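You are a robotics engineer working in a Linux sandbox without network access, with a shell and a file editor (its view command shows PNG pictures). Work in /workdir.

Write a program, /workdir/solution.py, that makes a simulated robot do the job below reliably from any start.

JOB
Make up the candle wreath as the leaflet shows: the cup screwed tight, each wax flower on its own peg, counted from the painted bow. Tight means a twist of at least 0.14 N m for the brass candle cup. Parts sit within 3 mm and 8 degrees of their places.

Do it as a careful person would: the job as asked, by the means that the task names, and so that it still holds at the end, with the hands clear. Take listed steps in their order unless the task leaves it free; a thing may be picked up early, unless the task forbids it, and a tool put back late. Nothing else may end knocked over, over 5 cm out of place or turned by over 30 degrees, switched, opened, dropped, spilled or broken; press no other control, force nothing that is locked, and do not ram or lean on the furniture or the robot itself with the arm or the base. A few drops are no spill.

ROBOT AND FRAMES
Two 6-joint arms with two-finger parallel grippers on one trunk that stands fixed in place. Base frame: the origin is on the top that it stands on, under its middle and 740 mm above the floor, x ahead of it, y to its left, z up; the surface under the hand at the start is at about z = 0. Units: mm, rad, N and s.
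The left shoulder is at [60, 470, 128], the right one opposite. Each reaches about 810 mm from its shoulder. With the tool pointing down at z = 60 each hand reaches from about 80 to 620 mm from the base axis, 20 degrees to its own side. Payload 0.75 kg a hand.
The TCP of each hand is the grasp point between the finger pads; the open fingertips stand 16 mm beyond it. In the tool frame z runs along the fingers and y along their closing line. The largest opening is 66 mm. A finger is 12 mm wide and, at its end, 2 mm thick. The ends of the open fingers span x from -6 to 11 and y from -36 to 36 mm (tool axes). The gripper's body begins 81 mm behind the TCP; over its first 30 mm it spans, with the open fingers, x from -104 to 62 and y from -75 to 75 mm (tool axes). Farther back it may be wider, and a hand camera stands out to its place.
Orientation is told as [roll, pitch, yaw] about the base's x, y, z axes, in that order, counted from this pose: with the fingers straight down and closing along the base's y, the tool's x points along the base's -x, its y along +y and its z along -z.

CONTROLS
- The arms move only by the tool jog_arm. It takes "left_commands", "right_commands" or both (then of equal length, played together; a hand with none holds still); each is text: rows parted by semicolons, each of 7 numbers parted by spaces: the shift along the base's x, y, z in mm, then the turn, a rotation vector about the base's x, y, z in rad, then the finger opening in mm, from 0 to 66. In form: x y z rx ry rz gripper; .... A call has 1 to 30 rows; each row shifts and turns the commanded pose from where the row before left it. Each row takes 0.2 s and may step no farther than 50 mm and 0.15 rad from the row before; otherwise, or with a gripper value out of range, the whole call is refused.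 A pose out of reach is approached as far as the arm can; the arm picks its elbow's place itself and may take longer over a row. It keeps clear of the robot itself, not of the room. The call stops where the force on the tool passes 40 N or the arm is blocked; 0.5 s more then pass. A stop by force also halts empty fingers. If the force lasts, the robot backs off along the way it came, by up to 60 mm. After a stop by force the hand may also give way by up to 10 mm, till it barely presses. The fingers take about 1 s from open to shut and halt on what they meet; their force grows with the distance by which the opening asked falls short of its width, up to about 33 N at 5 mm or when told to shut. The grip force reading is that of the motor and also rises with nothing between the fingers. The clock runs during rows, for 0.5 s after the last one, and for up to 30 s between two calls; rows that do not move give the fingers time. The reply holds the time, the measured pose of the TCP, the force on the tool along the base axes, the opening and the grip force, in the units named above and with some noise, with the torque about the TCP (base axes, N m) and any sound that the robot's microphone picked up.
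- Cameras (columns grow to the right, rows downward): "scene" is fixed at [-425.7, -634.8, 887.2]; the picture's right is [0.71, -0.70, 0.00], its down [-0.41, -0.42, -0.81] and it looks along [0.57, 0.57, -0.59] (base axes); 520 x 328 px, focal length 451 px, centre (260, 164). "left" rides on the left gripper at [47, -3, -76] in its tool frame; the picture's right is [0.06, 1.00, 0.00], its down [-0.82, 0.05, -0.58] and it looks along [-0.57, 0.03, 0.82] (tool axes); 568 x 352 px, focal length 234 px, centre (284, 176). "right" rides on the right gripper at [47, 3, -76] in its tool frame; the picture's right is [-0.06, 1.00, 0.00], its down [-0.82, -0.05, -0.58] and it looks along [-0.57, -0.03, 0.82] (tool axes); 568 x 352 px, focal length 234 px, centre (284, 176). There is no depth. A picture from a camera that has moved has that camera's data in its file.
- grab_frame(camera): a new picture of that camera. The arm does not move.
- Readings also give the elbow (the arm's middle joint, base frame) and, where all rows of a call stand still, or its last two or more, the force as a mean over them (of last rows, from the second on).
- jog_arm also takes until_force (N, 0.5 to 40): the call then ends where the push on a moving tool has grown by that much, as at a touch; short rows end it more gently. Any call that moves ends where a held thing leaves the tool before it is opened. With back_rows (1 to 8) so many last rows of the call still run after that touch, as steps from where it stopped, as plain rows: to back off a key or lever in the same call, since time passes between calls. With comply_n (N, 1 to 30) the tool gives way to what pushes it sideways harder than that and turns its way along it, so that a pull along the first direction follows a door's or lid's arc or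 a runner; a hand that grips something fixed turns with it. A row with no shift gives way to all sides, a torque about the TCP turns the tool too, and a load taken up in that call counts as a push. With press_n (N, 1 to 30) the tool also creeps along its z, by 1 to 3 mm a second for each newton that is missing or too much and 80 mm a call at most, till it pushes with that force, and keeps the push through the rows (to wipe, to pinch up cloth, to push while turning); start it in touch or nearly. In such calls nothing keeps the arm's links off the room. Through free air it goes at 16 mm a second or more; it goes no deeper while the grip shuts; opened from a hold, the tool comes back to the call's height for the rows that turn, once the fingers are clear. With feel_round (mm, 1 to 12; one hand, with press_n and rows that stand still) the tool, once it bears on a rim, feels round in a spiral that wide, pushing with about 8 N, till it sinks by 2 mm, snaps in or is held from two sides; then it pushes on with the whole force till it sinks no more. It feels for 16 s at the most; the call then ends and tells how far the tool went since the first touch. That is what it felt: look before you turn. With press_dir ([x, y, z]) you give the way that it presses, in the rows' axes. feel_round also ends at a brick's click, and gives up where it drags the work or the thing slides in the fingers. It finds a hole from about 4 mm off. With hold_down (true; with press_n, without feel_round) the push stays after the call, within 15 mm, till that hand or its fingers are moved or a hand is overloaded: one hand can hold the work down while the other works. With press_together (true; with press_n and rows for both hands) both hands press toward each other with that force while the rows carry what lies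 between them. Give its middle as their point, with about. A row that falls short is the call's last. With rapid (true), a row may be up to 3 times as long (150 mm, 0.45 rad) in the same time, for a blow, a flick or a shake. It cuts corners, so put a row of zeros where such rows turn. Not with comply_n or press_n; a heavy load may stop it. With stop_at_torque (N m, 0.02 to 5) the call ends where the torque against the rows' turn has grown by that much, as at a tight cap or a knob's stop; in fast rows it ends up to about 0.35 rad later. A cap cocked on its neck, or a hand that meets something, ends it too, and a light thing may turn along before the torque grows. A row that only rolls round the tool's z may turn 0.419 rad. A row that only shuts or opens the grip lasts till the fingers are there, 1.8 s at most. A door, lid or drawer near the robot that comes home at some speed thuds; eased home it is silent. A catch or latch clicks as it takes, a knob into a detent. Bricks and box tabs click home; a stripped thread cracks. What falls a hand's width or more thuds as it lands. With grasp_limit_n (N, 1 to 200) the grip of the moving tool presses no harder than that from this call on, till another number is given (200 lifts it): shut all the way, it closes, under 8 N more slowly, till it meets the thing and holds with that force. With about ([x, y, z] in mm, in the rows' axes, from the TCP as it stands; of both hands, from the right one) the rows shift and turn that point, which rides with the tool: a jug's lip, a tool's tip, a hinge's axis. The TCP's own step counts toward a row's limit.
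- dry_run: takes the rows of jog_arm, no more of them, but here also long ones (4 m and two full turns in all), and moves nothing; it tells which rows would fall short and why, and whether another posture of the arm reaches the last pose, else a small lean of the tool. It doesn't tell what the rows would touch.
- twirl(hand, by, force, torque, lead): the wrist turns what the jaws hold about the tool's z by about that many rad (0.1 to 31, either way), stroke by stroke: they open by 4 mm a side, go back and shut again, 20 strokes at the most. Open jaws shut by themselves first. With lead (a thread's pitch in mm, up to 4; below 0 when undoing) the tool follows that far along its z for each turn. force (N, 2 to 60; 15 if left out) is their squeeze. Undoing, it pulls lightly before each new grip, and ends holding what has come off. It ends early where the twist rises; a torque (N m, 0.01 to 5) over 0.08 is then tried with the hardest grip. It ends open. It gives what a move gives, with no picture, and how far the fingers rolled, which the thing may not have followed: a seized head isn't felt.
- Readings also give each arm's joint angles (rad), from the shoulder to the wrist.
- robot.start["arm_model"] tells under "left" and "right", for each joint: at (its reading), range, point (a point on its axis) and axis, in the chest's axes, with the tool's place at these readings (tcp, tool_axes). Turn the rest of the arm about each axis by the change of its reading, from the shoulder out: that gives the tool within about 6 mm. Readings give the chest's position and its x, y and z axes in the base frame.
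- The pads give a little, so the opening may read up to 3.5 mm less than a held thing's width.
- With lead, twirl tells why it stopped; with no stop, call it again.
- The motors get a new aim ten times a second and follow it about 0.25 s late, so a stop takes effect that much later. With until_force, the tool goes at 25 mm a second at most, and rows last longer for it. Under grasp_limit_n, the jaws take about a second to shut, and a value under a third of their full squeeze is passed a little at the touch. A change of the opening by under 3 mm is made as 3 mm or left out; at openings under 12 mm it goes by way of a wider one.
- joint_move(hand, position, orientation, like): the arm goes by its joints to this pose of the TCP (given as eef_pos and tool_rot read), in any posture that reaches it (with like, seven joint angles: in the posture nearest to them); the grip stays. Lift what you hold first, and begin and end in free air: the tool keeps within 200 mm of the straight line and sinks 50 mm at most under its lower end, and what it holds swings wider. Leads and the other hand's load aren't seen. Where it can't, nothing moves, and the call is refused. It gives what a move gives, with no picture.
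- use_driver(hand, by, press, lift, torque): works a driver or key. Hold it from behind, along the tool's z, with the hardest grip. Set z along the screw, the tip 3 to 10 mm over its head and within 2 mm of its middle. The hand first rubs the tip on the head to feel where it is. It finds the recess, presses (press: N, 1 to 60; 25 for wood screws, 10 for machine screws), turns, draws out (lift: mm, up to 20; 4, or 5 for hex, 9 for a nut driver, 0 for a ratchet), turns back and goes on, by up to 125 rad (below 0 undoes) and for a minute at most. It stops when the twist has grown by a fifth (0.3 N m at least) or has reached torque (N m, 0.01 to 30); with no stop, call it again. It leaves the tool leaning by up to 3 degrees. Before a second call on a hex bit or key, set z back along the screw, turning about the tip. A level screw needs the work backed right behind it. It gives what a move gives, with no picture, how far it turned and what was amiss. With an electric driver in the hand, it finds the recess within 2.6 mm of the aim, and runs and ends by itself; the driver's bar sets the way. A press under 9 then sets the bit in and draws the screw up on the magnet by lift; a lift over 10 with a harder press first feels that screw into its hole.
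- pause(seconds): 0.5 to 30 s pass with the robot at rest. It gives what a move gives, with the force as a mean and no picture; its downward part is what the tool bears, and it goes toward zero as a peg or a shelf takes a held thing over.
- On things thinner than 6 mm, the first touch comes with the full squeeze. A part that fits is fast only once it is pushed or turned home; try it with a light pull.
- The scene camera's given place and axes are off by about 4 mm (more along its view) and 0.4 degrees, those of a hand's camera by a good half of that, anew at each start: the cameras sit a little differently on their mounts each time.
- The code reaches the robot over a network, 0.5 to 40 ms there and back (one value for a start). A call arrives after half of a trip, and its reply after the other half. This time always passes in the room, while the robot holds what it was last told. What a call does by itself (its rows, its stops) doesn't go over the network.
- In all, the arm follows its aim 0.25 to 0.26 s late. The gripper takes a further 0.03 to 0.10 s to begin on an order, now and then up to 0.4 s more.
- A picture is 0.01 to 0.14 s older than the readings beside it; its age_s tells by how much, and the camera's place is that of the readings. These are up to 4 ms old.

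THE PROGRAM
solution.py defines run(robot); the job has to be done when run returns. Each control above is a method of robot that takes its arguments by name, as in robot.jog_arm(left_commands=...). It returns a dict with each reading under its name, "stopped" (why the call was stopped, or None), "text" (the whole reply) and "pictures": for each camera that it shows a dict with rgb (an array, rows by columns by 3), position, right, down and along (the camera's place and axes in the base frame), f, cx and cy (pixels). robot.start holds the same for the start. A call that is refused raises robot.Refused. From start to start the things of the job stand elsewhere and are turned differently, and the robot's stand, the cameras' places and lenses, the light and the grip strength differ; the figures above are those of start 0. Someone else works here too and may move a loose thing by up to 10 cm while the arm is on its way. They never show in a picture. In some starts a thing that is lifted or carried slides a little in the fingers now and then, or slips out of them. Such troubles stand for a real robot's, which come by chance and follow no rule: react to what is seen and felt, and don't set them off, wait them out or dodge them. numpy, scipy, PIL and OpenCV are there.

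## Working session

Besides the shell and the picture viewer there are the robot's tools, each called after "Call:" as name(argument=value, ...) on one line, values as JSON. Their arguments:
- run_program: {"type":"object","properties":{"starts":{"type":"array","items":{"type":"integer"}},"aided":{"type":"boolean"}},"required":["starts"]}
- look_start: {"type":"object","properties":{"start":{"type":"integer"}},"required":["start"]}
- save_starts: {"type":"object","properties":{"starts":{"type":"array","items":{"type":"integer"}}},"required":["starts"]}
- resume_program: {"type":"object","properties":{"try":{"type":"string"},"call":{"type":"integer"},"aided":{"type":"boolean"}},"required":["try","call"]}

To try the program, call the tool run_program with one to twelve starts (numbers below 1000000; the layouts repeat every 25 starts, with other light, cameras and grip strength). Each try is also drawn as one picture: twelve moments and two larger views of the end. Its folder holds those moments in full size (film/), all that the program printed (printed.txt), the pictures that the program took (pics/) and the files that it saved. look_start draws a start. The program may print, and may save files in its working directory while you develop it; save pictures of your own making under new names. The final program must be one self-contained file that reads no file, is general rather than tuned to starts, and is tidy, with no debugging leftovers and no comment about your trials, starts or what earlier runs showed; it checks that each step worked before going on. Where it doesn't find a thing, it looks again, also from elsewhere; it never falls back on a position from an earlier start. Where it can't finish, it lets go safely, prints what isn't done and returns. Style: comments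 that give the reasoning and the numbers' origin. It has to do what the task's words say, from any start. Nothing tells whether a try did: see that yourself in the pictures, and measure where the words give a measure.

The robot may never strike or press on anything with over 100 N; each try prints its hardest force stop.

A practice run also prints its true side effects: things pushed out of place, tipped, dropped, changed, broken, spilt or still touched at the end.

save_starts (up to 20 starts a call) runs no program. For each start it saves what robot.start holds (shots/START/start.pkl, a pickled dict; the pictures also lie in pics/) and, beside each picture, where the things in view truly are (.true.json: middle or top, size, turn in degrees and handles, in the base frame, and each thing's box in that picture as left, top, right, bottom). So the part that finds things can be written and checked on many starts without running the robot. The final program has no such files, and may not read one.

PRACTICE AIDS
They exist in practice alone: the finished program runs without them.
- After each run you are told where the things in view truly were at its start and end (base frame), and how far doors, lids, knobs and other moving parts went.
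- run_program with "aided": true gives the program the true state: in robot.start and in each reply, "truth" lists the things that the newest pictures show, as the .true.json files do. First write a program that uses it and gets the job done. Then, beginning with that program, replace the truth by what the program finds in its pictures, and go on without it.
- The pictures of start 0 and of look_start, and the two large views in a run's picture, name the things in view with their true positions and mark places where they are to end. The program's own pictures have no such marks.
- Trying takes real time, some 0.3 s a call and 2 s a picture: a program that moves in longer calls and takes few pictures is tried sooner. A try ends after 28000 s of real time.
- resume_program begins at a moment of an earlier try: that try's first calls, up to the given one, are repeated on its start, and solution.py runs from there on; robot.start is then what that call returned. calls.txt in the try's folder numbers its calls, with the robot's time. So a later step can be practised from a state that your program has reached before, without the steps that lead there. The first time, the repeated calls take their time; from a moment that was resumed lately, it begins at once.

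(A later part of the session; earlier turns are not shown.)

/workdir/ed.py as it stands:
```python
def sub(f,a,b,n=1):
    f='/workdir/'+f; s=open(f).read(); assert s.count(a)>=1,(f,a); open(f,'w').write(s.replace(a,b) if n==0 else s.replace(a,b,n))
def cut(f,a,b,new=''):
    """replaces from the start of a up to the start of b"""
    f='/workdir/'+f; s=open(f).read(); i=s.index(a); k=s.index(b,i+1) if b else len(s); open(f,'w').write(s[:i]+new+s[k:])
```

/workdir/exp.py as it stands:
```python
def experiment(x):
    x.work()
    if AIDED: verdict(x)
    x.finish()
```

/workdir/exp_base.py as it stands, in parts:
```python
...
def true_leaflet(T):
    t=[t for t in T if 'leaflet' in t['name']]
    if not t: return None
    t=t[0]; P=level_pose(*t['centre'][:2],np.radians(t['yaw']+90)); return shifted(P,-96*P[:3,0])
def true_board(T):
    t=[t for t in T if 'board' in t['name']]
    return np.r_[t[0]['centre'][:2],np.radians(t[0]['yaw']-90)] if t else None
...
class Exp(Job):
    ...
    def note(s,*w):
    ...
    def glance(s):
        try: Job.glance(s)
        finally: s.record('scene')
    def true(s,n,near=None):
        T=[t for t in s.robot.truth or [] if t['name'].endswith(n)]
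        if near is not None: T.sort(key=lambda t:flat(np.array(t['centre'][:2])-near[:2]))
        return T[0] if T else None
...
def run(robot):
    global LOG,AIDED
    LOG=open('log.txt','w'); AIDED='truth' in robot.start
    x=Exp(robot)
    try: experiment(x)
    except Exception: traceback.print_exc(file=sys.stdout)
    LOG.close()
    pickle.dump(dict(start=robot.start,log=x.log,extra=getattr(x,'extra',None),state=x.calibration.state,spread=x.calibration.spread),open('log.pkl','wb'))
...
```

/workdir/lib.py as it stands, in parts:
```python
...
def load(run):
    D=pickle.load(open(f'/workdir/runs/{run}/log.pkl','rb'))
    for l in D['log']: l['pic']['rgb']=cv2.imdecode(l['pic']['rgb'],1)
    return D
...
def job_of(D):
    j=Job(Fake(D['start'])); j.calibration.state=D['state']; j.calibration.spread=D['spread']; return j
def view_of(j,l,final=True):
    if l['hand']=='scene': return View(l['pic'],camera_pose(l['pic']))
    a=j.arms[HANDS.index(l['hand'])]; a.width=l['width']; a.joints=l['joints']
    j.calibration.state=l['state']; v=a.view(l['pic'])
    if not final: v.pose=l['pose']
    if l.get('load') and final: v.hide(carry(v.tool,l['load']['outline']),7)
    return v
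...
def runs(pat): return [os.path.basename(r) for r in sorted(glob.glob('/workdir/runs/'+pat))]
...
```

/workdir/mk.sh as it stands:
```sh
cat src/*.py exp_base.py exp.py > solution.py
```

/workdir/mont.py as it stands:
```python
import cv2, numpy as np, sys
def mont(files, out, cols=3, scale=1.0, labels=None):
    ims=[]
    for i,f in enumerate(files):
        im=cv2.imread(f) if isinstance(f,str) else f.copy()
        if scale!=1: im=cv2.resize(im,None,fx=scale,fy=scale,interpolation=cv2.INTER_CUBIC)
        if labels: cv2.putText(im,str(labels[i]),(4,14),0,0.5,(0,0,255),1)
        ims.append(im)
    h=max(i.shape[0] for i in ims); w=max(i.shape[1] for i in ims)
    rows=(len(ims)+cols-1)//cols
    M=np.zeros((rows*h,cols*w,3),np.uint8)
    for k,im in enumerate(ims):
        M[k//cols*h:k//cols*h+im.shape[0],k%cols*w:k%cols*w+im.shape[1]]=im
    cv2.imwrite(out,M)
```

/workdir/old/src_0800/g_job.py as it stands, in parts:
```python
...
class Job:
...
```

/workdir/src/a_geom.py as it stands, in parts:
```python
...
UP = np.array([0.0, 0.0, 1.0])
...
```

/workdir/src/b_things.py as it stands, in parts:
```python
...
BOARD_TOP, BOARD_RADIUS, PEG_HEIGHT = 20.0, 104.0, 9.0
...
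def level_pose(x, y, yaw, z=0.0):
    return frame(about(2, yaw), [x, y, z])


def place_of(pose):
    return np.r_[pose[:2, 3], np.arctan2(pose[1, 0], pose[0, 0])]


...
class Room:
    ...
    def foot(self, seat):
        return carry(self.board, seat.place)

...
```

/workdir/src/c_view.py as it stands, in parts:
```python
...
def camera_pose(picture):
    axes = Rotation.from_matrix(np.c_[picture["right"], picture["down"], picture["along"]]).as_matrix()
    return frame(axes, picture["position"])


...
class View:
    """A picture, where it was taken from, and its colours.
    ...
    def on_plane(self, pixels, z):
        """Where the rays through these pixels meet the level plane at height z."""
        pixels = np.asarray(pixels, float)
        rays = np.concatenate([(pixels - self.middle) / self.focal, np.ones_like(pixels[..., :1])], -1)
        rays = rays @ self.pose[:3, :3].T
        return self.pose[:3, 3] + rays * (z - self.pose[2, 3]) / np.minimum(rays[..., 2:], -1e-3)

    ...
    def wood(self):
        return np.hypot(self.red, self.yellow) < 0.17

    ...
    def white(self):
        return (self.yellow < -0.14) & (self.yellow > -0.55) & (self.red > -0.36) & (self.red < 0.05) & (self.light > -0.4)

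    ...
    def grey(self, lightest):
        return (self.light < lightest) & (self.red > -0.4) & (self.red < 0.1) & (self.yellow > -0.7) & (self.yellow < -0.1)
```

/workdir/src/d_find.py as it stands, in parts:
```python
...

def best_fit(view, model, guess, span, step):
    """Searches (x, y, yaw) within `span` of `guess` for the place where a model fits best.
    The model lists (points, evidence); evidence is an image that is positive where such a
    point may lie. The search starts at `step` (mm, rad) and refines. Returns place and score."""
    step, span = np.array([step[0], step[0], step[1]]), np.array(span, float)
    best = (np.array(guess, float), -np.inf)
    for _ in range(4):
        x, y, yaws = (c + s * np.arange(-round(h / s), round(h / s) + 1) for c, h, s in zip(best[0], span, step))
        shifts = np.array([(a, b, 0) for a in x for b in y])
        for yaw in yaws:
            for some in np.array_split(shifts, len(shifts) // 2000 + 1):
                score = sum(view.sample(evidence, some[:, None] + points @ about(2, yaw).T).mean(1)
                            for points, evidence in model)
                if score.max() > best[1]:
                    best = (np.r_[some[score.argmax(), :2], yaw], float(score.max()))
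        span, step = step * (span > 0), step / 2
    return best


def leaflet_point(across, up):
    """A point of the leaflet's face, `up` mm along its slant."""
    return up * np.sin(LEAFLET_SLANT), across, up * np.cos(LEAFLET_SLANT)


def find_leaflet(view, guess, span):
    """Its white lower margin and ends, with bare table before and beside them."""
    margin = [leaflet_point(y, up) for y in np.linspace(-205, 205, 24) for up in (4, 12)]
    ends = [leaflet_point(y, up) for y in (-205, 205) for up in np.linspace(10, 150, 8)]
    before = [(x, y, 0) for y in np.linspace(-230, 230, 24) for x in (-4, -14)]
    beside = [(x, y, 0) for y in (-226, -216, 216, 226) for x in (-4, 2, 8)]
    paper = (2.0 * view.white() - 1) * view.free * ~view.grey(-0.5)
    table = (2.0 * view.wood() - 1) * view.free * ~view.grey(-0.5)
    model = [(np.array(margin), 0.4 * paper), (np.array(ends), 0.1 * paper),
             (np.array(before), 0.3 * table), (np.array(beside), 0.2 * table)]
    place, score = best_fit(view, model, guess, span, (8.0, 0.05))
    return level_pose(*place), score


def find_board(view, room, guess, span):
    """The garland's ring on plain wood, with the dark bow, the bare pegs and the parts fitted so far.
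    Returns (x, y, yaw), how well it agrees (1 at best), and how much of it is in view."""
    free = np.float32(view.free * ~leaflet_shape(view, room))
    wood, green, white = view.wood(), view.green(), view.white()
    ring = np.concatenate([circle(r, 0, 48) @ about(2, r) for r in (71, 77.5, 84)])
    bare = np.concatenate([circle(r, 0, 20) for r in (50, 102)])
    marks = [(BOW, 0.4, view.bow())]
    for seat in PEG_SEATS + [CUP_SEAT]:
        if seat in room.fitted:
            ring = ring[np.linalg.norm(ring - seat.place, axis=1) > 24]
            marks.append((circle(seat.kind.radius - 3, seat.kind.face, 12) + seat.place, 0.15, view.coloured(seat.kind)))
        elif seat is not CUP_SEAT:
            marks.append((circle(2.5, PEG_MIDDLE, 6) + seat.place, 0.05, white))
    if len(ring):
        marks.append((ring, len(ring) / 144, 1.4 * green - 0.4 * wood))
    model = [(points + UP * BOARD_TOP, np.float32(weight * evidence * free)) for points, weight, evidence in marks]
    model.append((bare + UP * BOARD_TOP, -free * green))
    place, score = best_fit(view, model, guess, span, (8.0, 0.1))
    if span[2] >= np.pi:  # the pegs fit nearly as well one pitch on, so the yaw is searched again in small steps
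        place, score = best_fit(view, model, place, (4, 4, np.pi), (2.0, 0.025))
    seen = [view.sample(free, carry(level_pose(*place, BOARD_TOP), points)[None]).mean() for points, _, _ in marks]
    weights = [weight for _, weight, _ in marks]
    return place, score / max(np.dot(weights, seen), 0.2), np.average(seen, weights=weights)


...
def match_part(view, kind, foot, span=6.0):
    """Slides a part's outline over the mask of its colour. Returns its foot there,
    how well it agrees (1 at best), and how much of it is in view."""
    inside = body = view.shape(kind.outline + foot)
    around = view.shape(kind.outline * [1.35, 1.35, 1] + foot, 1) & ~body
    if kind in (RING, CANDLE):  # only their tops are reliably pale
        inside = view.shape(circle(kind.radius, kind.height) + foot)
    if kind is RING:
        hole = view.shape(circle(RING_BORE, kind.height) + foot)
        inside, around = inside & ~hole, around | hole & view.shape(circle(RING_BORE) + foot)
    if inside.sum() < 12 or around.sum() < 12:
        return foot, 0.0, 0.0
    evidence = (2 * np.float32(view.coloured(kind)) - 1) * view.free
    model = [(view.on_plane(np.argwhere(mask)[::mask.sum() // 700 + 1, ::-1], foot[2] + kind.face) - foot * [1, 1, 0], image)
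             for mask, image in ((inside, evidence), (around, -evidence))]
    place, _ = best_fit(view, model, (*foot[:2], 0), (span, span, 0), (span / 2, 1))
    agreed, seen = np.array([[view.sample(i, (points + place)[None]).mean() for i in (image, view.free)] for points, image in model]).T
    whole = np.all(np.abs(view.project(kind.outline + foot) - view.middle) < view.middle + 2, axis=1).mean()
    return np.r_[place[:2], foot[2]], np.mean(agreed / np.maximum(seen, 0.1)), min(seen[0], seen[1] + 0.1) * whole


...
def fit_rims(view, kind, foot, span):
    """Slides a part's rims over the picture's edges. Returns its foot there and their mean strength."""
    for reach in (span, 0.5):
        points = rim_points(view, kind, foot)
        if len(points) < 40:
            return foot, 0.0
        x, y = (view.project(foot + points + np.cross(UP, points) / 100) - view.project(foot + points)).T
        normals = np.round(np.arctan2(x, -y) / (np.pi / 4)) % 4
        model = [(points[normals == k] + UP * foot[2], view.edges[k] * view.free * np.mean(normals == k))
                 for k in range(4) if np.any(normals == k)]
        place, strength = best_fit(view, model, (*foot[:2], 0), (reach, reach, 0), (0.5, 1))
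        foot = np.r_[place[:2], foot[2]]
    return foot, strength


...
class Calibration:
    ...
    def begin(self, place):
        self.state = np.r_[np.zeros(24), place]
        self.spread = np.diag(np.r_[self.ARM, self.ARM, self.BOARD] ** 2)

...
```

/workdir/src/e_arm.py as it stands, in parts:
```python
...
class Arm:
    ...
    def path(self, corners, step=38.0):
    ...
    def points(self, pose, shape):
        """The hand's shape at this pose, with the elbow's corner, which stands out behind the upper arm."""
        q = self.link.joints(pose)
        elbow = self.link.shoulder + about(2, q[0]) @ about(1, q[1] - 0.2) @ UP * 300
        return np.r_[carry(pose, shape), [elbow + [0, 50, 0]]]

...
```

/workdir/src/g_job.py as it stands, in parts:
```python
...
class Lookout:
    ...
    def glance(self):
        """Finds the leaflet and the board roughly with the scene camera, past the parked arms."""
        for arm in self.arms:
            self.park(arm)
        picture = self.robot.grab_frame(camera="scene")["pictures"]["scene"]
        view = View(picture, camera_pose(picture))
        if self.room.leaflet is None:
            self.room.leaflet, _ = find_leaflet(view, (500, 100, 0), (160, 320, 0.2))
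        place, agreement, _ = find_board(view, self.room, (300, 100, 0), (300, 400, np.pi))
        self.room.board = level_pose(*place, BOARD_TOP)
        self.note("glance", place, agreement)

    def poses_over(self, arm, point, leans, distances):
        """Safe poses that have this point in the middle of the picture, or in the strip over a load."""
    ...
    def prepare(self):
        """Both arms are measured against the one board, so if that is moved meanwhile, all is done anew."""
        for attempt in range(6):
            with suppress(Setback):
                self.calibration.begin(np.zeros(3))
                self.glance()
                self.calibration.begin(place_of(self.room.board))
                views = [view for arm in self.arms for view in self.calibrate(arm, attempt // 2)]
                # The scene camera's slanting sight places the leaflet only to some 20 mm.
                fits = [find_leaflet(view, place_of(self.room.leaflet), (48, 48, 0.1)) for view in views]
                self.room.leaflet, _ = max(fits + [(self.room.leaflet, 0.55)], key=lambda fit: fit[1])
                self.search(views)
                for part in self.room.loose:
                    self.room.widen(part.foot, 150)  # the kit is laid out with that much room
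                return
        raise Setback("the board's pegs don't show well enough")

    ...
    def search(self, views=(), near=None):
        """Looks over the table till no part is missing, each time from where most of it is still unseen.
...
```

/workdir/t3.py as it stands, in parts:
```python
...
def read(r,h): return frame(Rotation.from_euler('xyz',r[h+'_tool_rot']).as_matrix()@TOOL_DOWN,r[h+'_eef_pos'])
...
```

```bash
cd /workdir; cp -r src old/src_034; cat > e50.py <<'EOF'
from ed import *
f='src/d_find.py'
cut(f,'def best_fit(','    step, span = ','''def best_fit(model, guess, span, step):
    """Searches (x, y, yaw) within `span` of `guess` for the place where a model fits best. The model
    lists (view, points, evidence); evidence is an image that is positive where such a point may lie.
    The search starts at `step` (mm, rad) and refines. Returns place and score."""
''')
sub(f,"for points, evidence in model)\n                if score","for view, points, evidence in model)\n                if score")
cut(f,'def find_leaflet(','def find_board(','''def find_leaflet(views, guess, span):
    """Its white lower margin and ends, with bare table before and beside them. A view that
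    misses its ends can't place it lengthwise, so all views are fitted together."""
    margin = np.array([leaflet_point(y, up) for y in np.linspace(-205, 205, 24) for up in (4, 12)])
    ends = np.array([leaflet_point(y, up) for y in (-205, -195, 195, 205) for up in np.linspace(4, 60, 4)])
    before = np.array([(x, y, 0) for y in np.linspace(-230, 230, 24) for x in (-4, -14)])
    beside = np.array([(x, y, 0) for y in (-226, -216, 216, 226) for x in (-4, 2, 8)])
    model = []
    for view in views:
        paper, table = (np.float32((2.0 * mask - 1) * view.free * ~view.grey(-0.5)) for mask in (view.white(), view.wood()))
        model += [(view, margin, paper), (view, ends, paper), (view, before, table), (view, beside, table)]
    return level_pose(*best_fit(model, guess, span, (8.0, 0.05))[0])


''')
sub(f,"model = [(points + UP * BOARD_TOP, np.float32(weight","model = [(view, points + UP * BOARD_TOP, np.float32(weight")
sub(f,"model.append((bare +","model.append((view, bare +")
sub(f,"best_fit(view, model,","best_fit(model,",0)
sub(f,'''    model = [(view.on_plane(np.argwhere(mask)[::mask.sum() // 700 + 1, ::-1], foot[2] + kind.face) - foot * [1, 1, 0], image)
             for mask, image in ((inside, evidence), (around, -evidence))]
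''','''    model = [(view, view.on_plane(np.argwhere(mask)[::mask.sum() // 700 + 1, ::-1], foot[2] + kind.face) - foot * [1, 1, 0], image)
             for mask, image in ((inside, evidence), (around, -evidence))]
''')
sub(f,"for i in (image, view.free)] for points, image in model]).T","for i in (image, view.free)] for _, points, image in model]).T")
sub(f,"model = [(points[normals == k] +","model = [(view, points[normals == k] +")
f='src/g_job.py'
sub(f,'''self.room.leaflet, _ = find_leaflet(view, (500, 100, 0), (160, 320, 0.2))''','''self.room.leaflet = find_leaflet([view], (500, 100, 0), (160, 320, 0.2))''')
sub(f,'''        self.note("glance", place, agreement)
''','''        self.note("glance", place, agreement)
        return view
''')
sub(f,"                self.glance()\n                self.calibration.begin(place_of","                overview = self.glance()\n                self.calibration.begin(place_of")
cut(f,"                # The scene camera's slanting sight places","                self.search(views)",'''                # The scene camera's slanting sight alone places the leaflet only to some 20 mm.
                self.room.leaflet = find_leaflet([overview] + views, place_of(self.room.leaflet), (48, 48, 0.1))
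''')
sub('exp_base.py',"try: Job.glance(s)","try: return Job.glance(s)")
EOF
python3 e50.py; grep -n "best_fit\|find_leaflet" src/*.py
cat > t50.py <<'EOF'
from lib import *
import multiprocessing as mp
def one(run):
    D=load(run); j=job_of(D); L=D['log']
    tl=[true_leaflet(l['truth']) for l in L[:30] if true_leaflet(l['truth']) is not None][0]; tb=true_board(L[0]['truth'])
    off=np.r_[D['state'][24:26]-tb[:2],0]; want=place_of(tl)+off
    V=[]
    for i,l in enumerate(L[:11]):
        if l['hand']!='scene': l['state']=D['state']
        V.append(view_of(j,l))
    t=time.process_time(); g=place_of(find_leaflet(V[:1],(500,100,0),(160,320,.2))); t1=time.process_time()
    f=place_of(find_leaflet(V,g,(48,48,.1)))
    return f"{run} {((g-place_of(tl))*[1,1,57]).round()} {((f-want)*[1,1,57]).round()} {t1-t:.1f} {time.process_time()-t1:.1f}"
def sc(k):
    D=pickle.load(open(f'shots/{k}/start.pkl','rb')); import json
    T=json.load(open(glob.glob(f'shots/{k}/pics/*scene.true.json')[0])); T=T if isinstance(T,list) else T.get('things',T)
    p=D['pictures']['scene']; v=View(p,camera_pose(p)); g=place_of(find_leaflet([v],(500,100,0),(160,320,.2)))
    return f"{k} {((g-place_of(true_leaflet(T)))*[1,1,57]).round()}"
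if __name__=='__main__':
    cv2.setNumThreads(1); P=mp.Pool(2); print('\n'.join(P.map(one,runs('028*')+runs('034*'),1))); print(' '.join(P.map(sc,range(25))))
EOF
python3 t50.py
```

```text
src/d_find.py:5:def best_fit(model, guess, span, step):
src/d_find.py:29:def find_leaflet(views, guess, span):
src/d_find.py:40:    return level_pose(*best_fit(model, guess, span, (8.0, 0.05))[0])
src/d_find.py:61:    place, score = best_fit(model, guess, span, (8.0, 0.1))
src/d_find.py:63:        place, score = best_fit(model, place, (4, 4, np.pi), (2.0, 0.025))
src/d_find.py:92:    place, _ = best_fit(model, (*foot[:2], 0), (span, span, 0), (span / 2, 1))
src/d_find.py:176:        place, strength = best_fit(model, (*foot[:2], 0), (reach, reach, 0), (0.5, 1))
src/g_job.py:43:            self.room.leaflet = find_leaflet([view], (500, 100, 0), (160, 320, 0.2))
src/g_job.py:116:                self.room.leaflet = find_leaflet([overview] + views, place_of(self.room.leaflet), (48, 48, 0.1))
028_start14 [12.  1. -0.] [4. 1. 2.] 0.2 0.1
028_start15 [15. -5. -0.] [ 2.  5. -1.] 0.2 0.1
028_start16 [-10.   4.   1.] [-2. -2.  1.] 0.1 0.1
028_start17 [ 6. -5. -0.] [ 2. -2. -1.] 0.2 0.1
028_start19 [ 1. -4. -0.] [ 4. -1. -1.] 0.2 0.1
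028_start8 [-22.  -1.   1.] [-1. -3.  1.] 0.2 0.1
034_start200 [-16.  22.   1.] [0. 5. 0.] 0.2 0.1
034_start201 [-3. -6.  1.] [-1. -4.  1.] 0.1 0.1
034_start202 [ 5. -4.  0.] [ 0. -1.  1.] 0.2 0.1
034_start203 [-4. -0. -0.] [-1. -1.  0.] 0.2 0.1
034_start205 [7. 1. 0.] [ 3. -2.  0.] 0.2 0.1
034_start206 [-1. -8.  0.] [ 3. -1. -0.] 0.2 0.1
034_start207 [  2. -11.  -0.] [-0. -6. -1.] 0.2 0.1
034_start215 [15.  2. -0.] [ 2.  8. -2.] 0.2 0.1
034_start219 [  3. -17.   6.] [-1.  5. -0.] 0.2 0.1
034_start220 [ 1. -4. -0.] [-0. -4.  0.] 0.2 0.1multiprocessing.pool.RemoteTraceback: 
"""
Traceback (most recent call last):
  File "/workdir/t50.py", line 18, in sc
    return f"{k} {((g-place_of(true_leaflet(T)))*[1,1,57]).round()}"
                      ~~~~~~~~^^^^^^^^^^^^^^^^^
  File "<string>", line 166, in place_of
TypeError: 'NoneType' object is not subscriptable
"""

The above exception was the direct cause of the following exception:

Traceback (most recent call last):
  File "/workdir/t50.py", line 20, in <module>
    cv2.setNumThreads(1); P=mp.Pool(2); print('\n'.join(P.map(one,runs('028*')+runs('034*'),1))); print(' '.join(P.map(sc,range(25))))
                                                                                                                 ~~~~~^^^^^^^^^^^^^^
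TypeError: 'NoneType' object is not subscriptable
```

```bash
cd /workdir; cat > t50b.py <<'EOF'
from lib import *
import multiprocessing as mp, json
def sc(k):
    D=pickle.load(open(f'shots/{k}/start.pkl','rb'))
    tl=None
    for f in glob.glob(f'shots/{k}/pics/*.true.json'):
        T=json.load(open(f)); T=T if isinstance(T,list) else T.get('things',T)
        if true_leaflet(T) is not None: tl=true_leaflet(T)
    p=D['pictures']['scene']; v=View(p,camera_pose(p)); g=place_of(find_leaflet([v],(500,100,0),(160,320,.2)))
    return f"{k} {((g-place_of(tl))*[1,1,57]).round() if tl is not None else g*[1,1,57]}"
def one(run):
    D=load(run); j=job_of(D); L=D['log']
    tl=[true_leaflet(l['truth']) for l in L[:60] if true_leaflet(l['truth']) is not None]
    S=[l for l in L if l['hand']=='scene']
    if not tl or not S: return ''
    g=place_of(find_leaflet([view_of(j,S[0])],(500,100,0),(160,320,.2)))
    return f"{run[:3]}/{run[9:]} {((g-place_of(tl[0]))*[1,1,57]).round()}".replace('.','')
if __name__=='__main__':
    cv2.setNumThreads(1); P=mp.Pool(2); print(' '.join(P.map(sc,range(25))).replace('.','')); print(' '.join(P.map(one,runs('02[4-79]*')+runs('03[0-3]*'),1)))
EOF
python3 t50b.py
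```

```text
0 [-3  7 -0] 1 [-8 -5  1] 2 [552   362    -178] 3 [ 4 -7  1] 4 [-2 10 -0] 5 [6 1 0] 6 [-7  6  0] 7 [16 -2 -1] 8 [-22  -1   1] 9 [-5 -1 -0] 10 [ 4 -6 -0] 11 [14 -3  0] 12 [490   -40    -143] 13 [14 -2 -2] 14 [13  8 -1] 15 [15 -4 -0] 16 [11 25 -8] 17 [ 6 -6 -0] 18 [-8 -6 -0] 19 [ 1 -1 -0] 20 [ 31 -15  11] 21 [29 24 -9] 22 [  1 138  -1] 23 [  3 -11   0] 24 [12 21 -6]multiprocessing.pool.RemoteTraceback: 
"""
Traceback (most recent call last):
  File "/workdir/t50b.py", line 12, in one
    D=load(run); j=job_of(D); L=D['log']
  File "/workdir/lib.py", line 13, in load
    D=pickle.load(open(f'/workdir/runs/{run}/log.pkl','rb'))
                  ~~~~^^^^^^^^^^^^^^^^^^^^^^^^^^^^^^^^^^^^^
FileNotFoundError: [Errno 2] No such file or directory: '/workdir/runs/025_start4/log.pkl'
"""

The above exception was the direct cause of the following exception:

Traceback (most recent call last):
  File "/workdir/t50b.py", line 19, in <module>
    cv2.setNumThreads(1); P=mp.Pool(2); print(' '.join(P.map(sc,range(25))).replace('.','')); print(' '.join(P.map(one,runs('02[4-79]*')+runs('03[0-3]*'),1)))
                                                                                                             ~~~~~^^^^^^^^^^^^^^^^^^^^^^^^^^^^^^^^^^^^^^^^^^
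FileNotFoundError: [Errno 2] No such file or directory: '/workdir/runs/025_start4/log.pkl'
```

```bash
cd /workdir; python3 - <<'EOF'
import re
s=open('t50b.py').read()
s=s.replace("print(' '.join(P.map(sc,range(25))).replace('.','')); ","").replace("runs('02[4-79]*')+runs('03[0-3]*')","[r for r in runs('01[5-9]*')+runs('02[0-79]*')+runs('03[0-3]*') if os.path.exists(f'runs/{r}/log.pkl')]")
open('t50b.py','w').write(s)
EOF
python3 t50b.py
```

```text
015/1 [-10 -11   1]   018/1 [-10 -11   1] 018/114 [-1  3 -0]  020/1 [-10 -11   1]  022/1 [-10 -11   1] 023/2 [1 8 0] 023/3 [ 5 -4 -0] 023/5 [6 1 0] 023/6 [-6 11 -0] 024/10 [ 4 -1 -0] 024/4 [-3  8 -0] 024/8 [-22  -1   1] 024/9 [-5 -1 -0] 026/10 [ 4 -1 -0] 026/11 [14 -3  0] 026/12 [-3 -5  0] 026/13 [10 -5 -0] 026/8 [-22  -1   1] 026/9 [-5 -1 -0] 027/11 [14 -3  0] 027/12 [-3 -5  0] 027/13 [10 -5 -0] 027/18 [-8 -6 -0] 027/8 [-22  -1   1] 029/20 [-1  2 -0] 029/21 [ 8 -1 -0] 029/22 [ 2  7 -0] 029/23 [ 3 -6 -1] 030/20 [-1  2 -0] 030/22 [ 2  7 -0] 030/23 [ 3 -6 -1] 031/20 [-1  2 -0] 031/22 [ 2  7 -0] 031/23 [ 3 -6 -1] 032/20 [-1  2 -0] 032/21 [ 8 -1 -0] 032/22 [ 2  7 -0] 032/24 [-0  8  0] 033/101 [11  1  1] 033/120 [-3  3  0] 033/121 [-0 -2 -0]
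```

```bash
cd /workdir; sh mk.sh; python3 -c "import ast;ast.parse(open('solution.py').read())"
```

```text
(no output)
```

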